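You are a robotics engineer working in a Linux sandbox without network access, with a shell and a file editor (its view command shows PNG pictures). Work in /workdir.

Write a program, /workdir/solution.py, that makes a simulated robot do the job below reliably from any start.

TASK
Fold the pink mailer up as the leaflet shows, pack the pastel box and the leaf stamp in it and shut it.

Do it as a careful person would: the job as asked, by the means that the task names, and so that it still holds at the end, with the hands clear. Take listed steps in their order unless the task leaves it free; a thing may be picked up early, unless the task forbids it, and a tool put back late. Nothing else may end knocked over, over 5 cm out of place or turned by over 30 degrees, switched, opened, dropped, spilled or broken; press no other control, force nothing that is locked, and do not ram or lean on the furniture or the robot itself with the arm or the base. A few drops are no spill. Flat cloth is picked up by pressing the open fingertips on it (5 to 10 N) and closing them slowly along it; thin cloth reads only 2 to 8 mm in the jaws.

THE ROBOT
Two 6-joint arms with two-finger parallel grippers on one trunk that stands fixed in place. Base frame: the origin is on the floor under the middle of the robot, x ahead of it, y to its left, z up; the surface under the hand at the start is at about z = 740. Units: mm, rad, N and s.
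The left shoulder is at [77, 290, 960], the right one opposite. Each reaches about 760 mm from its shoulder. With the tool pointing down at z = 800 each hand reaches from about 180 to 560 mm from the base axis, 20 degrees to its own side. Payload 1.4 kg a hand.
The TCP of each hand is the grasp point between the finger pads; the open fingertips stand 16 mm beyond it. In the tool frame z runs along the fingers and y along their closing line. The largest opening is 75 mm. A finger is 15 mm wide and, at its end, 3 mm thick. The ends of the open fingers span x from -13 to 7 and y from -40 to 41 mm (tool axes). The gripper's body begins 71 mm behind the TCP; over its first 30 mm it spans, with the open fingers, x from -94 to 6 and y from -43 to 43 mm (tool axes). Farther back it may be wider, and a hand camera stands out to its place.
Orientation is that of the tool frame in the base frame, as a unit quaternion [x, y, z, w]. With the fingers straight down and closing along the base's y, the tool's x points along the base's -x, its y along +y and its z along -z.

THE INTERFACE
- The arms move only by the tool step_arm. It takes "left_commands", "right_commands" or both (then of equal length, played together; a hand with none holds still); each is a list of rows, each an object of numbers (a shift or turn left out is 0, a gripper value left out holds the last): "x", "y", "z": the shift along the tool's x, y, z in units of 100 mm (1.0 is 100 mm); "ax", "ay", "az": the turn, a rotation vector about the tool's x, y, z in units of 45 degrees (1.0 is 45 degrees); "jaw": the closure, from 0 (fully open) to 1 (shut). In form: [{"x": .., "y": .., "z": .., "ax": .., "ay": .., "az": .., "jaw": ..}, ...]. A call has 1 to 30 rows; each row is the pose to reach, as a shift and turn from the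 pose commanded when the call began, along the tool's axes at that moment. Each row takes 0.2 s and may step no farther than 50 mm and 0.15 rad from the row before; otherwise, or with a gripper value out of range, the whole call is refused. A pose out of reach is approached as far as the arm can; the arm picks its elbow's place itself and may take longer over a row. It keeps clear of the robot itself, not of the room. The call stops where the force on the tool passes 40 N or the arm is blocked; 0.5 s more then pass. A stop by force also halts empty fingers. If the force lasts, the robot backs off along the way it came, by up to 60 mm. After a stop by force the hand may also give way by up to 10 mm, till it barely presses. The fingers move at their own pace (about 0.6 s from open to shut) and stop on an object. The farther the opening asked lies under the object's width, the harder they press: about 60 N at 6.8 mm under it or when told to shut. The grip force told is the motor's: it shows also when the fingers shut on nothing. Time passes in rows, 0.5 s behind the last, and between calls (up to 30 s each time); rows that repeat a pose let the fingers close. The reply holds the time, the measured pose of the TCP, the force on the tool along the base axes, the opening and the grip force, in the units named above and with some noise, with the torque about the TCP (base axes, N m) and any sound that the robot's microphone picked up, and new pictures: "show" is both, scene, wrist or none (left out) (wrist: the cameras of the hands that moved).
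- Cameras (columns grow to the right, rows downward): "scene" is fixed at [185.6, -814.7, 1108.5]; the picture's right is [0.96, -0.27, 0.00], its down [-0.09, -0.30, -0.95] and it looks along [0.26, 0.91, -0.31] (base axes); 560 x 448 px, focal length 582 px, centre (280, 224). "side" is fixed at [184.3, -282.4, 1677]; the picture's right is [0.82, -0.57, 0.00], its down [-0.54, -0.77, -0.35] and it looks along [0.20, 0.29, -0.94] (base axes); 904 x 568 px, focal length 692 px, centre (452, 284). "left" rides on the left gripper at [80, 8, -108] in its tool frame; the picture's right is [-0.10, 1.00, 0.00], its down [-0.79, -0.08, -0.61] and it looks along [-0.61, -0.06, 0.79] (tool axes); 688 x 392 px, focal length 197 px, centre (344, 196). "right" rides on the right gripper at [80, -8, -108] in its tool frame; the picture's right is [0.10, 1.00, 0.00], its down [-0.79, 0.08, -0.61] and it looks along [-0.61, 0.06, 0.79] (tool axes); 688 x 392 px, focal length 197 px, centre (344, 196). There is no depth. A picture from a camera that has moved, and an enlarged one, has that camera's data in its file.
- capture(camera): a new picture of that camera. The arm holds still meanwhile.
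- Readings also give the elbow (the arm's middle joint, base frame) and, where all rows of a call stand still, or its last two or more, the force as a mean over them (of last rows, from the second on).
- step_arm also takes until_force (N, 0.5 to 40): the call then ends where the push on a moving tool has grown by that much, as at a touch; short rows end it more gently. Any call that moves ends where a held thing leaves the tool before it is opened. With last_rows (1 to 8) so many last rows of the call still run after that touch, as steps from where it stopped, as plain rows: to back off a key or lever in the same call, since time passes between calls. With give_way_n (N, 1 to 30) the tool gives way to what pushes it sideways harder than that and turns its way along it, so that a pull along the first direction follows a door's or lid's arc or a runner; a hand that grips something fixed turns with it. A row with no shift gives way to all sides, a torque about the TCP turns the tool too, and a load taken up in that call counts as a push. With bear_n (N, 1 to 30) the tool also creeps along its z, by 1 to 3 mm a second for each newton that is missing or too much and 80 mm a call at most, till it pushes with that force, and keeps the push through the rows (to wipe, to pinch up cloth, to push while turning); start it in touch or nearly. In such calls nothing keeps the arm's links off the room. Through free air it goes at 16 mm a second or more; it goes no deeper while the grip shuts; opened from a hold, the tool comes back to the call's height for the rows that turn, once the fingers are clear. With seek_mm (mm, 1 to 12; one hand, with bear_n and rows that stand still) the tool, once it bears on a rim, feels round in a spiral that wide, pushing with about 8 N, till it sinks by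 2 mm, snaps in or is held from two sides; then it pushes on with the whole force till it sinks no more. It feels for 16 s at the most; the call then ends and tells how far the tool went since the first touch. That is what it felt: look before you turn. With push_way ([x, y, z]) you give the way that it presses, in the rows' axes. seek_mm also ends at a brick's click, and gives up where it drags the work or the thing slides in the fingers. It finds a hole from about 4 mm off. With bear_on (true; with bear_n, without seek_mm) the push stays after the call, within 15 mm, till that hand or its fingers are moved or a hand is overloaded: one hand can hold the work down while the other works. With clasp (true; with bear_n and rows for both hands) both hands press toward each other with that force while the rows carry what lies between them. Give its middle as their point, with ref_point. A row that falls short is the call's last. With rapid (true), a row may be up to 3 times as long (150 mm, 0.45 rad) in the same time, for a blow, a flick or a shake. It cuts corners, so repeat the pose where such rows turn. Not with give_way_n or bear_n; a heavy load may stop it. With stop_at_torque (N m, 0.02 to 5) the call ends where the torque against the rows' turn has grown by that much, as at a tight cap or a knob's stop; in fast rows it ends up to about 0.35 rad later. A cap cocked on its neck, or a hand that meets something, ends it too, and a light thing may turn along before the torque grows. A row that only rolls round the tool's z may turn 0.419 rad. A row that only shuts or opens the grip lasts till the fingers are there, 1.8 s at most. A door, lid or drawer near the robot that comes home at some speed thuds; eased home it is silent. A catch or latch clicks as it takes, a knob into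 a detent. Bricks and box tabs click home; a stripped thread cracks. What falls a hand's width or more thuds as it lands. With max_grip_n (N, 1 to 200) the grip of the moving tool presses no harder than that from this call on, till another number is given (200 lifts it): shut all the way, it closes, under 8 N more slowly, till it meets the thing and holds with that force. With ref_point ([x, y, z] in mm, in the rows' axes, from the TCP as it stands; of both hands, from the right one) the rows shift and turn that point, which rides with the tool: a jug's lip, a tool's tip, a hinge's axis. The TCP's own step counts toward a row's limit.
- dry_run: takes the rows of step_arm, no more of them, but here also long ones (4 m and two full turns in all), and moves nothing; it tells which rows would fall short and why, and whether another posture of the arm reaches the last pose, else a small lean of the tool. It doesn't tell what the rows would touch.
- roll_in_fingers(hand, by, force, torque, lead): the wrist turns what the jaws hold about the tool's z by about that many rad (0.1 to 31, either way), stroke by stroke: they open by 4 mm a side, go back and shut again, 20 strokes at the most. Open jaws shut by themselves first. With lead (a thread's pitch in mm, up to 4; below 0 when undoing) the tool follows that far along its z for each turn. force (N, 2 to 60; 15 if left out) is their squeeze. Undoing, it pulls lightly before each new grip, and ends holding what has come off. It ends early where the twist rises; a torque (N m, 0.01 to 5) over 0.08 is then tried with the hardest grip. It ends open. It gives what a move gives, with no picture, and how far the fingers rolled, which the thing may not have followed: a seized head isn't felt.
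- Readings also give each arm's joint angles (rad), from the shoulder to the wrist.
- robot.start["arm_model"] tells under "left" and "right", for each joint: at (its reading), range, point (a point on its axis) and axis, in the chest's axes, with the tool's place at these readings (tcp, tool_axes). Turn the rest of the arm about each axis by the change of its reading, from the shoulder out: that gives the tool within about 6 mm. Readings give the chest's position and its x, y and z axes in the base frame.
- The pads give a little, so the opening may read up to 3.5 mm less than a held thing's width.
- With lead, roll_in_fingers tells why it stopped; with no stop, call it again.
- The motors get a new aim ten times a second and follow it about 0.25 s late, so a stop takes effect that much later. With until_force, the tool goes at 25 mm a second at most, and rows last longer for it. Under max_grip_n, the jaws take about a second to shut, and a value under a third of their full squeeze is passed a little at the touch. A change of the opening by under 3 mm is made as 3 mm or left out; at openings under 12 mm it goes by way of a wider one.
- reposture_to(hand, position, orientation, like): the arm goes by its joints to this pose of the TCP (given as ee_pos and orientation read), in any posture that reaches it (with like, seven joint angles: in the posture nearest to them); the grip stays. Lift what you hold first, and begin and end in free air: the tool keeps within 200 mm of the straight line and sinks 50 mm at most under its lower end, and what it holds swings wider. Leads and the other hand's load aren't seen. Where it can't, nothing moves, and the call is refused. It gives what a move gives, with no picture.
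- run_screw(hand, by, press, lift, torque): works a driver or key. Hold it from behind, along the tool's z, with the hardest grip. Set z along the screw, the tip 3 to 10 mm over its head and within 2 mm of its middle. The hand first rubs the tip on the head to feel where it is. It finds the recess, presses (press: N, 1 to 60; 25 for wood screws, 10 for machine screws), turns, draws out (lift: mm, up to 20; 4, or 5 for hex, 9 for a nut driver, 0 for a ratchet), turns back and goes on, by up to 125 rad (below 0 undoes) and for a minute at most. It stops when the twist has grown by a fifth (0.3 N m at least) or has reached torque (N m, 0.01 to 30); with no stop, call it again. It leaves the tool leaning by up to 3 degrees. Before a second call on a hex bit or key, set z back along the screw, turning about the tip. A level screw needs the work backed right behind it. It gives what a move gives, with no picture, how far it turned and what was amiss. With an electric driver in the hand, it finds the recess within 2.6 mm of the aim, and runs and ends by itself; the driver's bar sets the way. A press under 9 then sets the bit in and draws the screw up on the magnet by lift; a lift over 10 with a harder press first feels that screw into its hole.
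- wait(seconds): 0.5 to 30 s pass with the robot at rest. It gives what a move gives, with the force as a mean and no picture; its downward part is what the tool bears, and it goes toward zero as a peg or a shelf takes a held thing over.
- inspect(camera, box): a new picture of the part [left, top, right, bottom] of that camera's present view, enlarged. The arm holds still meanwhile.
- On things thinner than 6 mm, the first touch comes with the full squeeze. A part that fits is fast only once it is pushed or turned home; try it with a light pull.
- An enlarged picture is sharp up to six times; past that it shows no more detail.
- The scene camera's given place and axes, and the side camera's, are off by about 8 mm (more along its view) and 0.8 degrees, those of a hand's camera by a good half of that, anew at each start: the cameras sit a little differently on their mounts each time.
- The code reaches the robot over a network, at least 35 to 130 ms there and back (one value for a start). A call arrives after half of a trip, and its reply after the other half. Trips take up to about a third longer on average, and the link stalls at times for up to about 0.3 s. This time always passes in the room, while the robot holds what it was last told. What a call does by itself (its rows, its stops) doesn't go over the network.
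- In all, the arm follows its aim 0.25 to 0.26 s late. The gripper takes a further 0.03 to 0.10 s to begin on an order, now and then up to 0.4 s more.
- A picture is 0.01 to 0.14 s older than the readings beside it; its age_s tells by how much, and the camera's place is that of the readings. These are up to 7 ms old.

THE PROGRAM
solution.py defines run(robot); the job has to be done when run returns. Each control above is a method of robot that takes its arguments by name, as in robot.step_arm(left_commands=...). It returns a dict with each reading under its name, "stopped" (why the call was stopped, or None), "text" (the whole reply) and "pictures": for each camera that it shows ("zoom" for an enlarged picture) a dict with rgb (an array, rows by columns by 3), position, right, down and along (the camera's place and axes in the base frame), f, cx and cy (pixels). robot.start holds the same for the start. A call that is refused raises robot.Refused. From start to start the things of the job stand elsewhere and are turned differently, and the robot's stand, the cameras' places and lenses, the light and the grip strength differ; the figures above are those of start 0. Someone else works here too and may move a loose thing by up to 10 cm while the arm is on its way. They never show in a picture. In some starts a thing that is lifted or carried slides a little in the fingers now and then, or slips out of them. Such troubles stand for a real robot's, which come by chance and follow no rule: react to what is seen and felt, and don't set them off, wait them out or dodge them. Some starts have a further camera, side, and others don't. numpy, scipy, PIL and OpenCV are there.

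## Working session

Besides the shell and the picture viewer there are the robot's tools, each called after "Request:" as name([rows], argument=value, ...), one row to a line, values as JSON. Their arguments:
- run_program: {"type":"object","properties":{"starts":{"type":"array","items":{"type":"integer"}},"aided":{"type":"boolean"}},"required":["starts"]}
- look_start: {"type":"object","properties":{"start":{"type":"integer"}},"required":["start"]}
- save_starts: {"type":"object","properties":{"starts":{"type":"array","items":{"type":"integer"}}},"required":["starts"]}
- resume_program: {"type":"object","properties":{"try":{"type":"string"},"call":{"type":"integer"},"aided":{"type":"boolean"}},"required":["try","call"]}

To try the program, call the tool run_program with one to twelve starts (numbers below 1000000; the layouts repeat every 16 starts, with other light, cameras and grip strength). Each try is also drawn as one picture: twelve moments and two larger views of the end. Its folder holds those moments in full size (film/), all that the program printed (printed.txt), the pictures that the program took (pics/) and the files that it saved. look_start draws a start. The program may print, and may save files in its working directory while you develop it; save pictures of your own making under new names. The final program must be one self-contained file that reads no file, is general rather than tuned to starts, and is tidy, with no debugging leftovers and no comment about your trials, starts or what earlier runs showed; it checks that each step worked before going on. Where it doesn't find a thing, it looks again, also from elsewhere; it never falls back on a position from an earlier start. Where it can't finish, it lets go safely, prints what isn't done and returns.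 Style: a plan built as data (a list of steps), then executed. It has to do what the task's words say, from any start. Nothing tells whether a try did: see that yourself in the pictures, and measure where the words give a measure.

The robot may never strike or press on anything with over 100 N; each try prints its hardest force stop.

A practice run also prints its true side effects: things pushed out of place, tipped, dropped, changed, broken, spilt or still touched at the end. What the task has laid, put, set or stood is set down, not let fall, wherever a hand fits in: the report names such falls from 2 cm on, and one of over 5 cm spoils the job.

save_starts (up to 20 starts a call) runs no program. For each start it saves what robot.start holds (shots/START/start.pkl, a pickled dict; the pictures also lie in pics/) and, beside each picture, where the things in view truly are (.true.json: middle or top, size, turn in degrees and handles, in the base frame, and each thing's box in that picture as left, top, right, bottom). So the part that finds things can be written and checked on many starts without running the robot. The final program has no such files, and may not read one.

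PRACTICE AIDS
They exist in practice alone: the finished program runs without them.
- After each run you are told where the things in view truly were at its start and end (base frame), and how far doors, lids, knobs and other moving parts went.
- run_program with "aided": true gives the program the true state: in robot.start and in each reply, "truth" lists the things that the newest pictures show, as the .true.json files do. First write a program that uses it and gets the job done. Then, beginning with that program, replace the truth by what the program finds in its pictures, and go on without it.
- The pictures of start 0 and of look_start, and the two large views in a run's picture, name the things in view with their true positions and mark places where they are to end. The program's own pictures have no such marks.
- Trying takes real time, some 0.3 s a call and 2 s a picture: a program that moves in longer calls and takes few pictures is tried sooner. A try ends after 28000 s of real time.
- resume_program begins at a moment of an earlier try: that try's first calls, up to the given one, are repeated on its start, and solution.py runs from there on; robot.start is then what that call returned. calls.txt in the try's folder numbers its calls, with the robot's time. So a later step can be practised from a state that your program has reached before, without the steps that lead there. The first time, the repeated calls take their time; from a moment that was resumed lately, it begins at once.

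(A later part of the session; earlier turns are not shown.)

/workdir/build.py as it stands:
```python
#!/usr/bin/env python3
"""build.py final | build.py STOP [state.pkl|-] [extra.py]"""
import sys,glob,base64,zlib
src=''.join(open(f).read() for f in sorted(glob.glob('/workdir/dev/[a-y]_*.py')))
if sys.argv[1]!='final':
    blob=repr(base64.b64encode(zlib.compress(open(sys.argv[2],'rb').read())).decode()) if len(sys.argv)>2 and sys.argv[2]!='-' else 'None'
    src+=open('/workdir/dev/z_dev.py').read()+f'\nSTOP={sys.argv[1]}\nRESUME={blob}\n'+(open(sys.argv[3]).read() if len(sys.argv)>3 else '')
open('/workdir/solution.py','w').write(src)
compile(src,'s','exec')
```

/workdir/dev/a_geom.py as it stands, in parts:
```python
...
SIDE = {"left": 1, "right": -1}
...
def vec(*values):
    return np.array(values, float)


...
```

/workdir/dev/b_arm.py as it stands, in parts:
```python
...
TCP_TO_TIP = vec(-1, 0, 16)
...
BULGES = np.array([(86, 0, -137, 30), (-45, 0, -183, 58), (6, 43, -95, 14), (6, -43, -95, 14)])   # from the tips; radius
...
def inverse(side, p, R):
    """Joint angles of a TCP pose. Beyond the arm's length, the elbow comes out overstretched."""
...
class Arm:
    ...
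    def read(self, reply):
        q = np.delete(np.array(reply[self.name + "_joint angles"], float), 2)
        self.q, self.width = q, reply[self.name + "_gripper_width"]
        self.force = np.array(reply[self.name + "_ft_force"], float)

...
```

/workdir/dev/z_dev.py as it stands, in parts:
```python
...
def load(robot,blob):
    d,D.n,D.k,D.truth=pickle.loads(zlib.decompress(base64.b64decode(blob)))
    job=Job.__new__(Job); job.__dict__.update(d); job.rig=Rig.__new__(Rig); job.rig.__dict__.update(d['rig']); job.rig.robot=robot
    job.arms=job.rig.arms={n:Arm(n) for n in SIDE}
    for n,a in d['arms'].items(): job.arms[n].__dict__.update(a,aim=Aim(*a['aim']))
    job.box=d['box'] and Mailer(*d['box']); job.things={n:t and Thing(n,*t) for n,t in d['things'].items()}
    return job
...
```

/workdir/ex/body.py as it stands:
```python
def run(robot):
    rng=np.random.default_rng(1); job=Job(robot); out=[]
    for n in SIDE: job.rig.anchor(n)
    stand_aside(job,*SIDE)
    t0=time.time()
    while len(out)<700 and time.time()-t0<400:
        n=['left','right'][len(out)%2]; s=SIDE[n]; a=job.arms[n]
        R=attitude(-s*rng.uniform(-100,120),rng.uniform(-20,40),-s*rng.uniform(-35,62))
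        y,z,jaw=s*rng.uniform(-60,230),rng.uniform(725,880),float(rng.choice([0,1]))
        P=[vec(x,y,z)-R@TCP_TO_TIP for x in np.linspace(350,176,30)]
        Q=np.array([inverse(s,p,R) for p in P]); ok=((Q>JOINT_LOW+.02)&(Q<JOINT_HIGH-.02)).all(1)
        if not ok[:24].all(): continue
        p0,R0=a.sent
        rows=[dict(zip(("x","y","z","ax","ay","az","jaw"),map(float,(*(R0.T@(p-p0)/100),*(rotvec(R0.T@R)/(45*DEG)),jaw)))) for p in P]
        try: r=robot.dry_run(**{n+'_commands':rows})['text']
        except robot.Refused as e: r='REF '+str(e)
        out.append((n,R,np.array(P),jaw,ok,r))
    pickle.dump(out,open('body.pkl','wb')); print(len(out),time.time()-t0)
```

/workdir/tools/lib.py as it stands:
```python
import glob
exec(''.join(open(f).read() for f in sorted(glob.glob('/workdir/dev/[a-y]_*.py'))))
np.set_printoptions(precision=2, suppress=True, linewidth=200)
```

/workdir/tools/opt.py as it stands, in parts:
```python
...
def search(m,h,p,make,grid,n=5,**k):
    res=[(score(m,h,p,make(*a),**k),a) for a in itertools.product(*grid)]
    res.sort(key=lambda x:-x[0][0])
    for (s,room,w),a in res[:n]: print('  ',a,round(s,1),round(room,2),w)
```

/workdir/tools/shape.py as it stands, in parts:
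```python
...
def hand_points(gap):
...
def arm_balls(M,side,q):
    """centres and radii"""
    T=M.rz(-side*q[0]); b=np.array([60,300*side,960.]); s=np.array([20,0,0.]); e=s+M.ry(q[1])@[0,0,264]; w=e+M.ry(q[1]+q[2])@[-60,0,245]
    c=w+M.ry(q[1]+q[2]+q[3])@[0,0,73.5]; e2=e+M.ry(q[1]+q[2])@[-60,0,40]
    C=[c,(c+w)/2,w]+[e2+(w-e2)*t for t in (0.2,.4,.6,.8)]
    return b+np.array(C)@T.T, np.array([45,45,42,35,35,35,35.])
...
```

View /workdir/v/a.png

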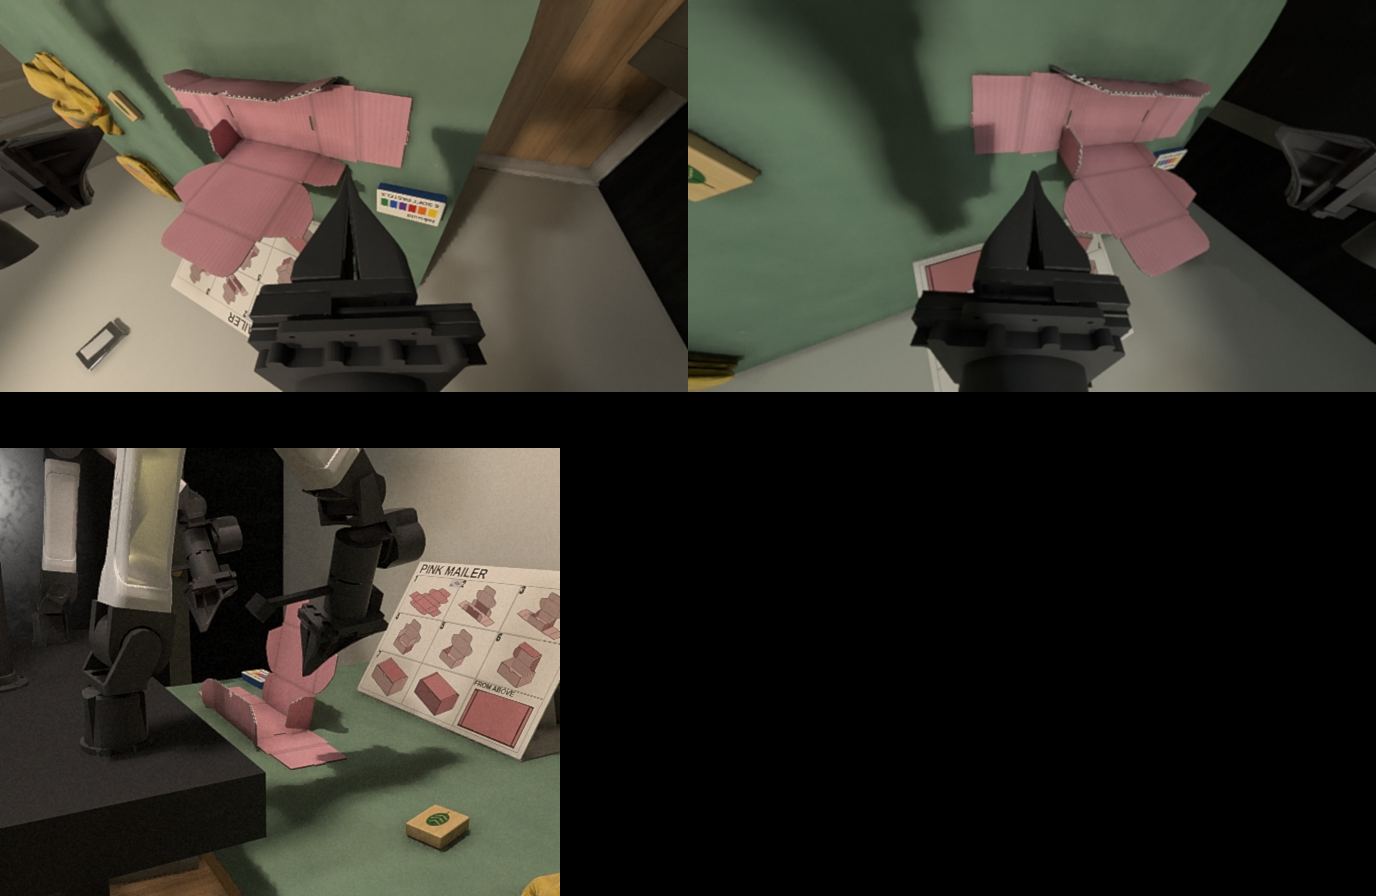

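```bash
cd /workdir; sed -i 's/job=Job(robot); out/job=D.job=Job(robot); out/' ex/body.py; ./build.py 16 - ex/body.py; cat tools/lk.py; cat dev/c_pic.py
```

```text
"""lk.py show file | lk.py eval glob : re-run looks offline"""
import sys,pickle,io,time,glob
exec(open('/workdir/tools/lib.py').read())
from PIL import Image
def ints(x): return ','.join(f'{v:.0f}' for v in x).replace('-0','0')
def short(n): return {'front':'F','back':'B','lid':'L','tuck':'T'}.get(n) or n[0]+{'front ear':'fe','back ear':'be','outer wall':'o','wall top':'t','inner wall':'i','wing':'w'}[n.split(' ',1)[1]]
def pics(d): return [Picture(dict(p,rgb=np.array(Image.open(io.BytesIO(p['png'])))),p['cast'],p['camera']) for p in d['pics']]
def draw(P,bodies,half=190,out=560,centre=None):
    c=centre if centre is not None else bodies[0][0].at(0,0,50); x,y=P.project(c); q=half*P.f/np.linalg.norm(c-P.p)
    if P.camera!='scene': q*=1.05
    k=out/(2*q); A=np.array([[k,0,-k*(x-q)],[0,k,-k*(y-q*0.8)]]); im=cv2.warpAffine(P.rgb,A,(out,int(out*0.8)),flags=cv2.INTER_CUBIC)
    for b,col in bodies:
        if col is None: continue
        for shift,axes,o,h in b.slabs():
            xy=P.project(shift+o@axes[:,:2].T+h/2*axes[:,2])@A[:,:2].T+A[:,2]
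            cv2.polylines(im,[np.int32(np.clip(xy,-3000,3000)*8)],True,col,1,cv2.LINE_AA,3)
    return im
def report(d,r):
    T=d['truth']
    if r is None: return 'FAILED'
    if 'M' not in T: return ' '.join(f'{short(k)}={v:.0f}' for k,v in r.folds.items() if any(k in c[0] for c in d['choices']))
    return ' '.join([str(np.round(r.pose-T['M'][:3],1))]+[f'{short(k)}={T[k]:.0f}{v-T[k]:+.0f}' for k,v in r.folds.items() if k in T and abs(v-T[k])>2.5])
def one(f):
    d=pickle.load(open(f,'rb')); t=time.time(); r=fit_mailer(pics(d),Mailer(*d['box']),d['choices'],d['reach'])
    return f"{f[5:-4].replace('_start','s').replace('/look','')} {report(d,r)} {time.time()-t:.0f}s"
if __name__=='__main__':
    if sys.argv[1]=='show':
        rows=[]
        for f in sys.argv[3:]:
            d=pickle.load(open(f,'rb')); PP=pics(d); r=fit_mailer(PP,Mailer(*d['box']),d['choices'],d['reach']); print(report(d,r))
            b=r or Mailer(*d['box']); row=[]
            for mode in sys.argv[2]:
                row=[draw(P,[(b,(0,0,255) if mode=='o' else None)],out=520) for P in PP]
                rows.append(np.hstack(row+[row[0]*0]*(3-len(row))))
        Image.fromarray(np.vstack(rows)).save('/workdir/v/a.png')
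    else:
        from multiprocessing import Pool
        F=sorted(f for g in sys.argv[2:] for f in glob.glob(g))
        with Pool(2) as p: print('\n'.join(p.map(one,F,1)))
# ----------------------------------------------------------------------------------------------
# Pictures
# ----------------------------------------------------------------------------------------------
PINK, GREEN = vec(0.35, 0.0), vec(-0.13, -0.21)     # log(R/G), log(B/G) in neutral light


def sample(image, xy):
    return cv2.remap(image, xy[..., 0].astype(np.float32), xy[..., 1].astype(np.float32),
                     cv2.INTER_LINEAR, borderMode=cv2.BORDER_CONSTANT, borderValue=0)


def chroma(rgb):
    logs = np.log(rgb + 4)
    return logs[..., [0, 2]] - logs[..., 1:2]


def colour_cast(rgb):
    """The shift of chroma that best explains a picture as pink card on the green top."""
    smooth = cv2.GaussianBlur(rgb.astype(np.float32), (0, 0), 1.2)
    ab = chroma(smooth)[(smooth.max(-1) > 50) & (smooth.max(-1) < 245)]
    counts = np.histogram2d(ab[:, 0], ab[:, 1], 200, [[-1, 1], [-1, 1]])[0].astype(np.float32)
    counts = cv2.GaussianBlur(counts, (0, 0), 1.5)
    shifts = np.stack(np.meshgrid(np.arange(-0.2, 0.3, 0.005), np.arange(-0.2, 0.2, 0.005)), -1)
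    score = np.prod([sample(counts, (shifts + c)[..., ::-1] * 100 + 99.5) + 1
                     for c in (PINK, GREEN)], axis=0)
    return shifts.reshape(-1, 2)[score.argmax()]


class Picture:
    """A picture with its camera's pose, masks of what is pink card and green top, and a map of the
    thin pale lines that are the card's cut edges."""

    def __init__(self, data, cast, camera):
        self.camera, self.rgb, self.joints = camera, data["rgb"], None
        self.p = np.array(data["position"], float)
        U, _, V = np.linalg.svd(np.array([data["right"], data["down"], data["along"]], float).T)
        self.R, self.f, self.c = U @ V, data["f"], vec(data["cx"], data["cy"]) - 0.5
        self.smooth = cv2.GaussianBlur(self.rgb.astype(np.float32), (0, 0), 0.7)
        self.smooth *= np.exp(-vec(cast[0], 0, cast[1])).astype(np.float32)
        self.ab, self.light = chroma(self.smooth), self.smooth.max(-1)
        a, b = self.ab[..., 0], self.ab[..., 1]
        self.pink = (a > 0.2) & (a < 0.8) & (np.abs(b) < 0.14) & (self.light > 35)
        self.green = (a < -0.02) & (a > -0.3) & (b < -0.09) & (b > -0.35) & (self.light > 20)
        self.ground = self.pink | self.green
        self.near_card = cv2.dilate(self.pink.astype(np.float32), np.ones((7, 7))) * (self.light > 45)
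        dip = cv2.morphologyEx(np.hypot(a, b), cv2.MORPH_BLACKHAT, np.ones((5, 5)))
        self.pale = cv2.GaussianBlur(np.clip(dip / 0.12 - 0.3, 0, 1.5) * self.near_card, (0, 0), 1.0)

    def project(self, X, p=None, R=None):
        Y = (X - (self.p if p is None else p)) @ (self.R if R is None else R)
        return self.c + self.f * Y[..., :2] / np.maximum(Y[..., 2:], 1)

    def on_plane(self, xy, z):
        rays = np.concatenate([(xy - self.c) / self.f, np.ones(xy.shape[:-1] + (1,))], -1) @ self.R.T
        return self.p + rays * ((z - self.p[2]) / rays[..., 2:])

    def from_above(self, image, corner, size, step, z):
        """`image` laid on the plane at height z: rows go along x and columns along y."""
        x, y = np.meshgrid(corner[0] + step * np.arange(size[0]),
                           corner[1] + step * np.arange(size[1]), indexing="ij")
        X = np.stack([x, y, np.full_like(x, z, float)], -1)
        xy = np.where(((X - self.p) @ self.R[:, 2] > 5)[..., None], self.project(X), -9)
        return sample(image.astype(np.float32), np.clip(xy, -9, 3000))

    def rims(self, xy, normal, reach, card=True):
        """Along each normal, the offset (px) of the nearest step from pink card out to the green
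        top, or else from anything else out to either of them."""
        t = np.arange(-reach - 3, reach + 3.01, 0.5)
        line = np.clip(xy[:, None] + normal[:, None] * t[None, :, None], -9, 3000)
        if card:
            inner, outer, level = self.pink, self.green, self.smooth[..., 0] - 1.05 * self.smooth[..., 1]
        else:
            inner, outer = ~self.ground, self.ground
            level = cv2.GaussianBlur(inner.astype(np.float32), (0, 0), 1.0)
        inner, outer, level = (sample(m.astype(np.float32), line) for m in (inner, outer, level))
        slope, t = level[:, 5:-7] - level[:, 7:-5], t[6:-6]
        score = slope * ((inner[:, :-12] > 0.5) & (outer[:, 12:] > 0.5)) * (1 - 0.5 * np.abs(t) / (reach + 1))
        return peak(score, slope, t)

    def cuts(self, xy, normal, reach):
        """Along each normal, the offset (px) of the nearest cut edge."""
        t = np.arange(-reach, reach + 0.01, 0.5)
        pale = sample(self.pale, np.clip(xy[:, None] + normal[:, None] * t[None, :, None], -9, 3000))
        return peak((pale - 0.25) * (1 - 0.5 * np.abs(t) / (reach + 1)), pale, t)

    def cover(self, body, scale=1):
        """The mask of what a body covers in this picture, `scale` times as fine."""
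        mask = np.zeros(np.multiply(self.light.shape, scale), np.uint8)
        for shift, axes, outline, height in body.slabs():
            low, high = (np.int32(8 * scale * np.clip(self.project(
                shift + outline @ axes[:, :2].T + z * axes[:, 2]), -3000, 3000)) for z in (0, height))
            for face in [low, high, *np.stack([low, np.roll(low, 1, 0), np.roll(high, 1, 0), high], 1)]:
                cv2.fillPoly(mask, [face], 1, shift=3)
        return mask


def peak(score, curve, t):
    """Per row: where (in t) the score is highest, refined on the curve, and whether it is > 0."""
    i, k = np.arange(len(score)), score.argmax(1)
    before, after = curve[i, np.maximum(k - 1, 0)], curve[i, np.minimum(k + 1, len(t) - 1)]
    bend = np.minimum(before - 2 * curve[i, k] + after, -1e-6)
    return t[k] + (t[1] - t[0]) * np.clip(0.5 * (before - after) / bend, -1, 1), score[i, k] > 0


def along_edges(outline, step=4.0, spare=1.5):
    """Points along a closed outline, with the direction of their edge."""
    points, ways = [], []
    for a, b in zip(outline, np.roll(outline, -1, 0)):
        length = np.linalg.norm(b - a)
        if length > 2 * spare + 1:
            n = max(1, int(length / step))
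            for t in (np.arange(n) + 0.5) / n:
                points.append(a + (b - a) * (spare + t * (length - 2 * spare)) / length)
                ways.append((b - a) / length)
    return np.array(points), np.array(ways)


def fit_outline(pictures, make, start, spread, card=True, reaches=(10, 6, 4, 3, 3)):
    """The numbers x for which the body make(x) has the outline seen in the pictures, starting
    from `start`, which is good to about `spread`. Also gives how many outline points agree."""
    x, agree = np.array(start, float), 0
    for reach in reaches:
        body = make(x)
        X, way = body.edges()
        matches = []
        for picture in pictures:
            xy = picture.project(X)
            normal = unit(picture.project(X + way) - xy) @ [[0, -1], [1, 0]]
            mask = picture.cover(body, 3)
            free = [(sample(mask, 3 * np.clip(xy[:, None] + k * normal[:, None] * vec(0.8, 2, 3.5)[:, None],
                                              -9, 3000)) == 0).all(1) for k in (1, -1)]
            normal[free[1]] *= -1
            rims = np.flatnonzero(free[0] ^ free[1])
            kinds = ([(rims[rims >= CUT_COUNT], picture.rims), (body.cuts_seen(picture.p), picture.cuts)] if card
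                     else [(rims, partial(picture.rims, card=False))])
            for index, search in kinds:
                index = index[(X[index] - picture.p) @ picture.R[:, 2] > 30]
                if len(index):
                    offset, seen = search(xy[index], normal[index], reach)
                    index, offset = index[seen], offset[seen]
                    matches.append((picture, index, normal[index], (xy[index] * normal[index]).sum(1) + offset))
        if sum(len(match[1]) for match in matches) < 12:
            return x, 0

        def gaps(x):
            X = make(x).edges()[0]
            return np.concatenate([(p.project(X[i]) * n).sum(1) - found for p, i, n, found in matches])

        r = gaps(x)
        J = np.array([gaps(x + 0.05 * e) - r for e in np.eye(len(x))]).T / 0.05
        prior, change = np.diag(4 / np.square(spread)), np.zeros(len(x))
        for _ in range(5):
            weight = 1 / (1 + ((r + J @ change) / max(0.8, reach / 4)) ** 2)
            change = -np.linalg.solve(J.T @ (J * weight[:, None]) + prior,
                                      J.T @ (weight * r) + prior @ (x - start))
        x, agree = x + change, int((np.abs(r + J @ change) < 1.5).sum())
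    return x, agree


def best_match(votes, step, outline, turns, ring):
    """Score, map cell and turn at which an outline has the most votes in it and the fewest in a
    ring round it."""
    half = int((np.linalg.norm(outline, axis=1).max() + ring) / step) + 1
    best = (-1.0, (0, 0), 0.0)
    for turn in turns:
        shape = np.zeros((2 * half + 1,) * 2, np.float32)
        corners = outline @ rz(turn * DEG)[:2, :2].T / step + half
        cv2.fillPoly(shape, [np.int32(np.round(corners[:, ::-1]))], 1)
        wider = cv2.dilate(shape, np.ones((2 * round(ring / step) + 1,) * 2))
        score = cv2.filter2D(votes, -1, 2 * shape - wider, borderType=cv2.BORDER_CONSTANT) / wider.sum()
        if score.max() > best[0]:
            best = score.max(), np.unravel_index(score.argmax(), score.shape), turn
    return best
```

Request:
run_program(starts=[0], aided=true)

```text
start 0: the program ran to its end; ended at 72 s after 703 calls; force stops 0; side effects: none; picture: runs/076_start0/film.png
truly, at the start (base frame, mm): pink mailer middle [389.0, -2.0, 741.0], turned -70.0 degrees; pastel box middle [403.0, 214.0, 749.0], turned 124.0 degrees; pink mailer inside top [392.0, 0.0, 743.0], turned -70.0 degrees; leaf stamp middle [378.0, -318.0, 749.0], turned -18.0 degrees; pink mailer right front ear middle [350.0, -130.0, 741.0], turned to -0.0 degrees (shut 90.0, open 0.0); pink mailer right wall top middle [441.0, -145.0, 741.0], turned to -0.0 degrees (shut 90.0, open 0.0); pink mailer right outer wall middle [430.0, -113.0, 741.0], turned to -0.0 degrees (shut 90.0, open 0.0); pink mailer right inner wall middle [453.0, -176.0, 741.0], turned to -0.0 degrees (shut 90.0, open 0.0); pink mailer left wall top middle [336.0, 142.0, 741.0], turned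 to 0.0 degrees (shut 90.0, open 0.0); pink mailer left outer wall middle [348.0, 110.0, 741.0], turned to -0.0 degrees (shut 90.0, open 0.0); pink mailer left inner wall middle [325.0, 173.0, 741.0], turned to 0.0 degrees (shut 90.0, open 0.0); pink mailer left front ear middle [276.0, 72.0, 741.0], turned to -0.0 degrees (shut 90.0, open 0.0); pink mailer front wall middle [312.0, -30.0, 741.0], turned to 0.0 degrees (shut 90.0, open 0.0); pink mailer right back ear middle [501.0, -75.0, 741.0], turned to 0.0 degrees (shut 90.0, open 0.0); pink mailer left back ear middle [427.0, 127.0, 741.0], turned to 0.0 degrees (shut 90.0, open 0.0); pink mailer back wall middle [466.0, 27.0, 741.0], turned to -0.0 degrees (shut 90.0, open 0.0)
truly, at the end (base frame, mm): pink mailer middle [389.0, -2.0, 741.0], turned -70.0 degrees; pastel box middle [403.0, 214.0, 749.0], turned 124.0 degrees; pink mailer inside top [392.0, 0.0, 743.0], turned -70.0 degrees; leaf stamp middle [378.0, -318.0, 749.0], turned -18.0 degrees; pink mailer left inner wall middle [325.0, 173.0, 741.0], turned to 0.0 degrees (shut 90.0, open 0.0); pink mailer left wall top middle [336.0, 142.0, 741.0], turned to 0.0 degrees (shut 90.0, open 0.0); pink mailer right front ear middle [350.0, -130.0, 741.0], turned to -0.0 degrees (shut 90.0, open 0.0); pink mailer right inner wall middle [453.0, -176.0, 741.0], turned to -0.0 degrees (shut 90.0, open 0.0); pink mailer left outer wall middle [348.0, 110.0, 741.0], turned to -0.0 degrees (shut 90.0, open 0.0); pink mailer right wall top middle [441.0, -145.0, 741.0], turned to -0.0 degrees (shut 90.0, open 0.0); pink mailer left back ear middle [427.0, 127.0, 741.0], turned to 0.0 degrees (shut 90.0, open 0.0); pink mailer right outer wall middle [430.0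, -113.0, 741.0], turned to -0.0 degrees (shut 90.0, open 0.0); pink mailer left front ear middle [276.0, 72.0, 741.0], turned to -0.0 degrees (shut 90.0, open 0.0); pink mailer left lid wing middle [507.0, 147.0, 741.0], turned to 0.0 degrees (shut 90.0, open 0.0); yellow t-shirt middle [422.0, -623.0, 762.0], its own corners (two of the hem, then the upper outer ends) [[371.0, -630.0, 745.0], [390.0, -621.0, 742.0], [460.0, -680.0, 741.0], [338.0, -545.0, 741.0]], the middle of its top edge [470.0, -579.0, 742.0], 22% lying open; pink mailer front wall middle [312.0, -30.0, 741.0], turned to 0.0 degrees (shut 90.0, open 0.0)
truly, parts that move: pink mailer right front ear turns from 90 (shut) to 0 (open) degrees: -0 at the start, -0 to -0 on the way, -0 at the end; pink mailer right wall top turns from 90 (shut) to 0 (open) degrees: -0 at the start, -0 to -0 on the way, -0 at the end; pink mailer right outer wall turns from 90 (shut) to 0 (open) degrees: -0 at the start, -0 to -0 on the way, -0 at the end; pink mailer right inner wall turns from 90 (shut) to 0 (open) degrees: -0 at the start, -0 to -0 on the way, -0 at the end; pink mailer left wall top turns from 90 (shut) to 0 (open) degrees: 0 at the start, 0 to 0 on the way, 0 at the end; pink mailer left outer wall turns from 90 (shut) to 0 (open) degrees: -0 at the start, -0 to -0 on the way, -0 at the end; pink mailer left inner wall turns from 90 (shut) to 0 (open) degrees: 0 at the start, 0 to 0 on the way, 0 at the end; pink mailer left front ear turns from 90 (shut) to 0 (open) degrees: -0 at the start, -0 to -0 on the way, -0 at the end
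700 160.60817742347717
```

```bash
cd /workdir; python3 - <<'EOF'
import pickle,re,collections
D=pickle.load(open('runs/076_start0/body.pkl','rb'))
for d in D[:5]: print(d[0],d[3],d[5][:500].replace('\n',' / ')); print()
EOF
```

```text
left 1.0 left hand would fall short: row 6, 7, 8, 9, 10, 11, 12, 13, 14, 15, 16, 17, 18, 19, 20, 21, 22, 23, 24, 25, 26, 27, 28, 29, 30 (row 6: the arm would meet the robot's body; short by 9.0 mm and 0.0 rad; no clear posture reaches the last pose from here)

right 0.0 every row is in reach

left 1.0 left hand would fall short: row 20, 21, 22, 23, 24, 25, 26, 27, 28, 29, 30 (row 20: the arm would meet the robot's body; short by 4.0 mm and 0.0 rad; no clear posture reaches the last pose from here; it does with the tool turned by [0.087, 0.192, -0.157] rad about the base axes)

right 0.0 every row is in reach

left 1.0 left hand would fall short: row 23, 24, 25, 26, 27, 28, 29, 30 (row 23: the arm would meet the robot's body; short by 4.0 mm and 0.0 rad; no clear posture reaches the last pose from here)
```

```bash
cd /workdir; cat > /tmp/body.py <<'EOF'
exec(open('/workdir/tools/lib.py').read())
import pickle,re,collections
D=pickle.load(open('runs/076_start0/body.pkl','rb'))
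S=[];N=[]
for n,R,P,jaw,ok,t in D:
    m=re.search(r"\(row (\d+): ([^;]*); short by ([\d.]+) mm and ([\d.]+)",t)
    if m and 'body' in m[2] and int(m[1])>1:
        k=int(m[1])-1; S.append((SIDE[n],P[k]+vec(min(float(m[3]),6)-0.5,0,0),R,jaw,float(m[3])))
    elif 'every row' in t: N.append((SIDE[n],P[-1],R,jaw))
print(len(S),len(N))
pickle.dump((S,N),open('/tmp/body_s.pkl','wb'))
def marg(p,R,B,front=150,top=895):
    parts=p+R@TCP_TO_TIP+B[:,:3]@R.T
    return np.hypot(np.maximum(parts[:,0]-front,0),np.maximum(parts[:,2]-top,0))-B[:,3]
M=np.array([marg(p,R,BULGES) for s,p,R,j,_ in S])
print(np.percentile(M.min(1),[0,5,25,50,75,95,100]))
for k in range(4): 
    i=M.argmin(1)==k; print(k,i.sum(),np.percentile(M[i,k],[0,5,25,50,75,95,100]).round(0))
print('free',np.percentile([marg(p,R,BULGES).min() for s,p,R,j in N],[0,5,25]))
EOF
python3 /tmp/body.py; cat tools/shape.py | head -40
```

```text
456 235
[-39.94 -30.   -15.67  -7.11  -0.66  11.52  63.46]
0 243 [-30. -30. -21.  -6.  -1.   6.  44.]
1 71 [-40. -34. -25. -15.  -2.  10.  35.]
2 75 [-14. -14. -11.  -6.   0.  15.  42.]
3 67 [-14. -14. -12.  -5.   2.  22.  63.]
free [-30.   -23.35  -5.78]
import numpy as np
Dd=[0,9,21,30,39,48,56,62,78]; XM=[-5,-13,-23,-32,-41,-54,-72,-94,-94]
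def hand_points(gap):
    P=[]
    for d in list(range(0,30,3))+list(range(30,88,6)):
        xm=np.interp(d,Dd,XM); t=np.interp(d,[0,15,30,45,60,78],[2.5,5,9.5,16,21,24])
        for x in np.linspace(xm,6,max(3,int((6-xm)/7))):
            tt=t*np.interp(x,[-94,-10],[0.55,1])
            for s in (-1,1): P+=[(x,s*gap/2,-d),(x,s*(gap/2+tt),-d)]
    for d in (87,102):
        P+=[(x,y,-d) for x in np.linspace(-94,6,11) for y in np.linspace(-43,43,9)]
    P+=[(x,y,-122) for x in (-92,-75) for y in (-30,0,30)]
    P+=[(-44+29*np.cos(a),29*np.sin(a),-d) for a in np.arange(12)*np.pi/6 for d in range(110,200,15)]
    P+=[(x,0,-138) for x in range(-10,80,8)]+[(86+x,y,-137+z) for x,z in ((14,0),(-14,0),(0,14),(0,-14)) for y in (-18,0,18)]
    return np.array(P,float)
def arm_balls(M,side,q):
    """centres and radii"""
    T=M.rz(-side*q[0]); b=np.array([60,300*side,960.]); s=np.array([20,0,0.]); e=s+M.ry(q[1])@[0,0,264]; w=e+M.ry(q[1]+q[2])@[-60,0,245]
    c=w+M.ry(q[1]+q[2]+q[3])@[0,0,73.5]; e2=e+M.ry(q[1]+q[2])@[-60,0,40]
    C=[c,(c+w)/2,w]+[e2+(w-e2)*t for t in (0.2,.4,.6,.8)]
    return b+np.array(C)@T.T, np.array([45,45,42,35,35,35,35.])
def beam(P):
    d=np.c_[np.maximum(P[:,0]-150,0),np.maximum(np.maximum(P[:,2]-895,840-P[:,2]),0)]
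    return np.hypot(*d.T)
def panel_gap(M,m,P,skip=()):
    """least distance from points to each panel"""
    import cv2
    out={}
    for n,(par,h,o,poly) in M.PANELS.items():
        if n in skip: continue
        t,A=m.frame(n); Q=(P-t)@A; poly=np.array(poly); a=poly; b=np.roll(poly,-1,0); ab=b-a
        w=Q[:,None,:2]-a; tt=np.clip((w*ab).sum(-1)/((ab*ab).sum(-1)+1e-9),0,1); d=np.linalg.norm(w-tt[...,None]*ab,axis=-1).min(1)
        ins=(((a[:,1]>Q[:,None,1])!=(b[:,1]>Q[:,None,1]))&(Q[:,None,0]<a[:,0]+ab[:,0]*(Q[:,None,1]-a[:,1])/(ab[:,1]+1e-12))).sum(1)%2==1
        d[ins]=0; D=np.hypot(d,np.abs(Q[:,2]-1.5))-1.5; k=D.argmin(); out[n]=(D[k],k)
    return out
```

```bash
cd /workdir; cat > /tmp/body2.py <<'EOF'
exec(open('/workdir/tools/lib.py').read())
import pickle,sys,types
sys.path.append('tools'); from shape import *
S,N=pickle.load(open('/tmp/body_s.pkl','rb'))
M=types.SimpleNamespace(rz=rz,ry=ry)
def sd(P,front=150,top=895,bot=840):
    d=np.stack([P[...,0]-front,np.maximum(P[...,2]-top,bot-P[...,2])],-1)
    return np.linalg.norm(np.maximum(d,0),axis=-1)+np.minimum(d.max(-1),0)
rows=[]
for s,p,R,j,sh in S:
    H=hand_points(75*(1-j)); tip=p+R@TCP_TO_TIP; d=sd(tip+H@R.T); C,r=arm_balls(M,s,inverse(s,p,R)); e=sd(C)-r
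    rows.append((d.min(),*H[d.argmin()],e.min(),e.argmin(),sh,*tip,j))
A=np.array(rows); m=np.minimum(A[:,0],A[:,4])
print(np.percentile(m,[0,5,25,50,75,95,100]).round(0))
import collections
G=collections.defaultdict(list)
for a in A: G[(('hand',int(round(a[1]/30)*30),int(round(a[3]/30)*30)) if a[0]<a[4] else ('arm',int(a[5])))].append(min(a[0],a[4]))
for k,v in sorted(G.items(),key=str): print(k,len(v),np.percentile(v,[0,25,50,75,100]).round(0))
EOF
python3 /tmp/body2.py
```

```text
[-27. -26. -14.  -1.  11.  25.  56.]
('arm', 0) 46 [-27. -16.  -7.  -0.  12.]
('arm', 1) 10 [-26.  -6.   5.  11.  33.]
('arm', 2) 4 [-15. -14. -10.  -4.   6.]
('hand', -30, -60) 4 [-27. -27. -27. -27. -27.]
('hand', -30, -90) 12 [-7. -6.  1.  5. 19.]
('hand', -60, -30) 1 [-27. -27. -27. -27. -27.]
('hand', -60, -60) 5 [-26. -16. -15. -15.  -7.]
('hand', -60, -90) 5 [-27. -10. -10.  -6.   1.]
('hand', -90, -60) 6 [-26. -18. -17. -15. -13.]
('hand', -90, -90) 28 [-25.  -8.   5.  10.  14.]
('hand', 0, -30) 4 [-1. -0. 18. 40. 49.]
('hand', 0, -60) 32 [-27. -20. -13.  -8.  27.]
('hand', 0, -90) 90 [-27. -12.  -2.   8.  56.]
('hand', 60, -150) 1 [-27. -27. -27. -27. -27.]
('hand', 90, -120) 68 [-27. -26. -15.  -7.  50.]
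('hand', 90, -150) 140 [-26.   4.  12.  17.  42.]
```

```bash
cd /workdir; cat >> /tmp/body2.py <<'EOF'
import cv2
# free-space map: all hand points at the boundary are (just) free
im=np.full((900,1500,3),255,np.uint8)
for s,p,R,j,*_ in S+N:
    H=hand_points(75*(1-j)); tip=p+R@TCP_TO_TIP; P=tip+H@R.T; C,r=arm_balls(M,s,inverse(s,p,R))
    for q in P[::3]:
        if 835<q[2]<900: cv2.circle(im,(int(750-q[1]*2),int(450-(q[0]-50)*2)),1,(200,0,0),-1)
        cv2.circle(im,(int((q[0]-50)*2),int(900-(q[2]-700)*1.6)),1,(0,0,200) if abs(q[1])<100 else (0,150,0),-1)
for x in (100,150,200): cv2.line(im,(0,450-(x-50)*2),(1500,450-(x-50)*2),(0,0,0),1); cv2.line(im,((x-50)*2,460),((x-50)*2,900),(0,0,0),1)
for z in (840,895): cv2.line(im,(0,int(900-(z-700)*1.6)),(700,int(900-(z-700)*1.6)),(0,0,0),1)
cv2.imwrite('v/a.png',im)
EOF
python3 /tmp/body2.py >/dev/null
```

```text
(no output)
```

View /workdir/v/a.png

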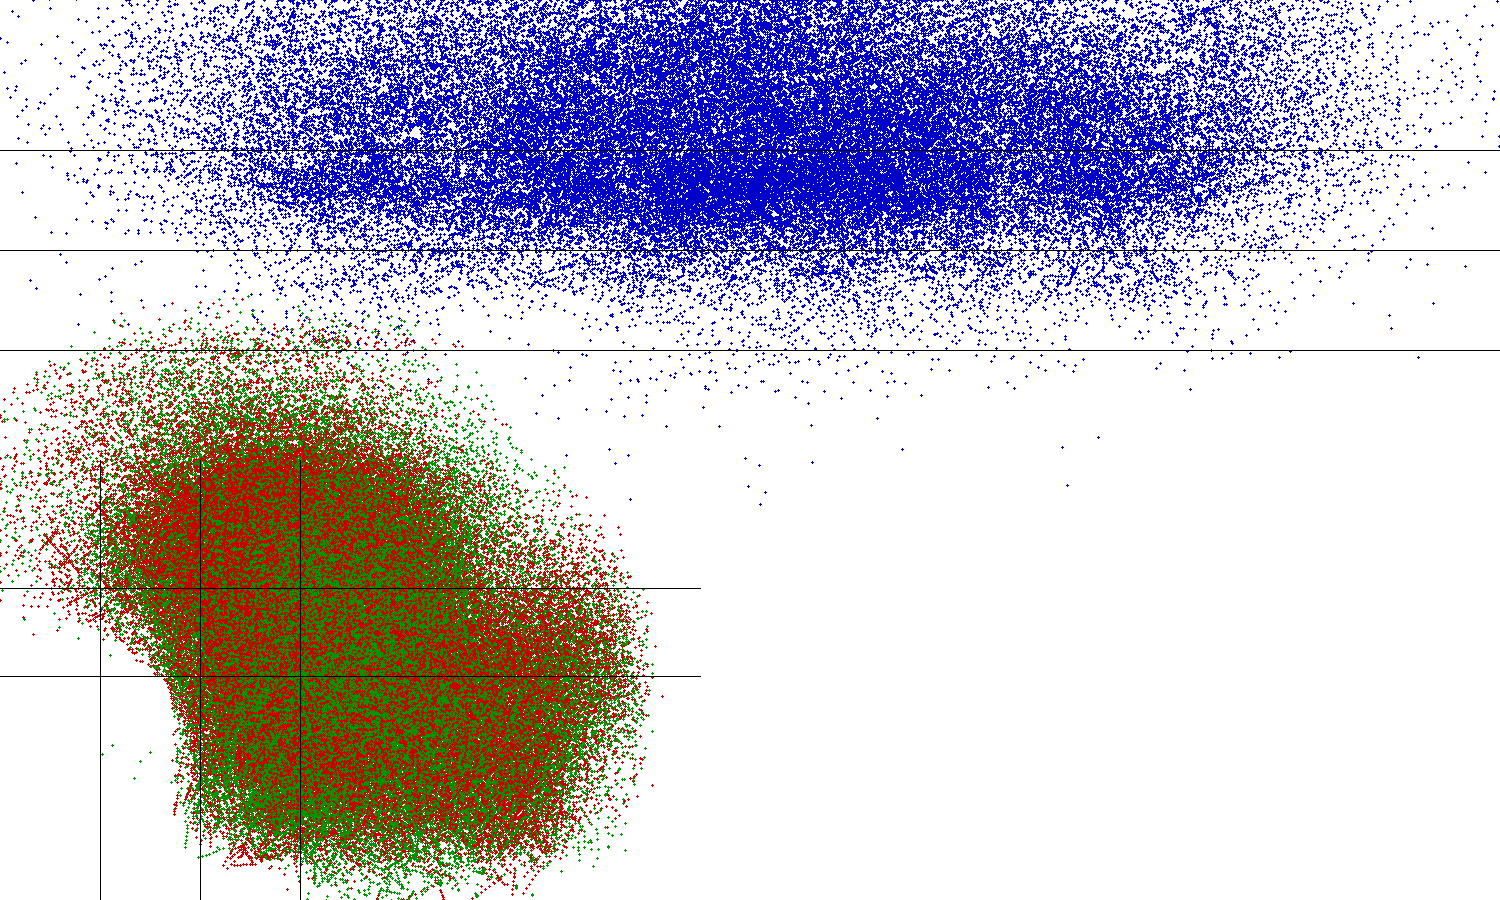

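```bash
cd /workdir; cat > /tmp/body3.py <<'EOF'
exec(open('/workdir/tools/lib.py').read())
import pickle,sys,types
sys.path.append('tools'); from shape import *
S,N=pickle.load(open('/tmp/body_s.pkl','rb'))
S=[s for s in S if s[4]<=10]
print(len(S))
M=types.SimpleNamespace(rz=rz,ry=ry)
def prep(L):
    T=np.array([p+R@TCP_TO_TIP for s,p,R,*_ in L]); Rs=np.array([l[2] for l in L]); C=np.array([arm_balls(M,s,inverse(s,p,R))[0][:3] for s,p,R,*_ in L])
    return T,Rs,C,np.array([l[3] for l in L]),np.array([l[0] for l in L])
A,B=prep(S),prep(N)
T,Rs,C,J,sd_=A
import cv2
im=np.full((700,1500,3),255,np.uint8)
for k,P in enumerate([T,T+Rs@vec(0,0,-90),C[:,0]]):
    for q,j in zip(P,J):
        cv2.circle(im,(int(k*500+(q[0]-50)*1.6),int(700-(q[2]-700)*1.8)),2,(0,0,200) if abs(q[1])<100 else (0,150,0),-1)
    for x in (150,200): cv2.line(im,(int(k*500+(x-50)*1.6),0),(int(k*500+(x-50)*1.6),700),(0,0,0),1)
for z in (840,895): cv2.line(im,(0,int(700-(z-700)*1.8)),(1500,int(700-(z-700)*1.8)),(0,0,0),1)
cv2.imwrite('v/a.png',im)
def sd(P,front,top,bot):
    d=np.stack([P[...,0]-front,np.maximum(P[...,2]-top,bot-P[...,2])],-1)
    return np.linalg.norm(np.maximum(d,0),axis=-1)+np.minimum(d.max(-1),0)
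def marg(x,D):
    T,Rs,C,J,s=D; Bl=x[2:].reshape(-1,4)
    P=T[:,None]+np.einsum('nij,kj->nki',Rs,Bl[:,:3])
    return sd(P,150,x[0],x[1])-Bl[:,3]
def res(x): return np.r_[marg(x,A).min(1),np.minimum(marg(x,B).min(1),0)]
rng=np.random.default_rng(0); best=None
for K in (4,6,8):
  best=None
  for t in range(25):
    x=np.r_[895,840,np.c_[rng.uniform(-90,60,K),rng.uniform(-30,30,K),rng.uniform(-220,0,K),rng.uniform(20,45,K)].ravel()]
    r=least_squares(res,x,loss='soft_l1',f_scale=3,max_nfev=60)
    if best is None or r.cost<best.cost: best=r
  print(K,best.cost,best.x[:2].round(0),np.percentile(marg(best.x,A).min(1),[0,5,25,50,75,95,100]).round(0)); print(np.c_[best.x[2:].reshape(-1,4),np.bincount(marg(best.x,A).argmin(1),minlength=K)].round(0))
EOF
python3 /tmp/body3.py
```

```text
456
4 5295.807465150615 [855. 799.] [-13.  -6.  -3.   0.   4.  21.  74.]
[[  91.    0. -137.   24.  175.]
 [ -69.   -1. -107.   56.   65.]
 [  -0.    0.   -3.   27.   36.]
 [ -18.    0.  -88.   54.  180.]]
6 4185.398101764692 [849. 806.] [-12.  -6.  -2.   0.   3.  14.  57.]
[[   1.    1.  -24.   27.   38.]
 [  87.    0. -136.   29.  171.]
 [ -29.    0.  -34.   25.    8.]
 [ -70.   -1. -103.   57.   62.]
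 [ -19.   -0.  -90.   55.  142.]
 [ 128.   15.  -35.  -14.   35.]]
8 3441.955979916296 [849. 805.] [-11.  -6.  -2.   0.   3.  11.  53.]
[[ -72.   -0.  -97.   56.   57.]
 [  29.   36.  -22.   -8.   25.]
 [ 100. -191. -107.  -14.   22.]
 [  88.    0. -137.   27.  150.]
 [ -19.    0.  -87.   54.  138.]
 [ 144.    0.  -40.  -15.   42.]
 [  54.  285. -286.  -16.   10.]
 [ -42.    1. -190.   46.   12.]]
```

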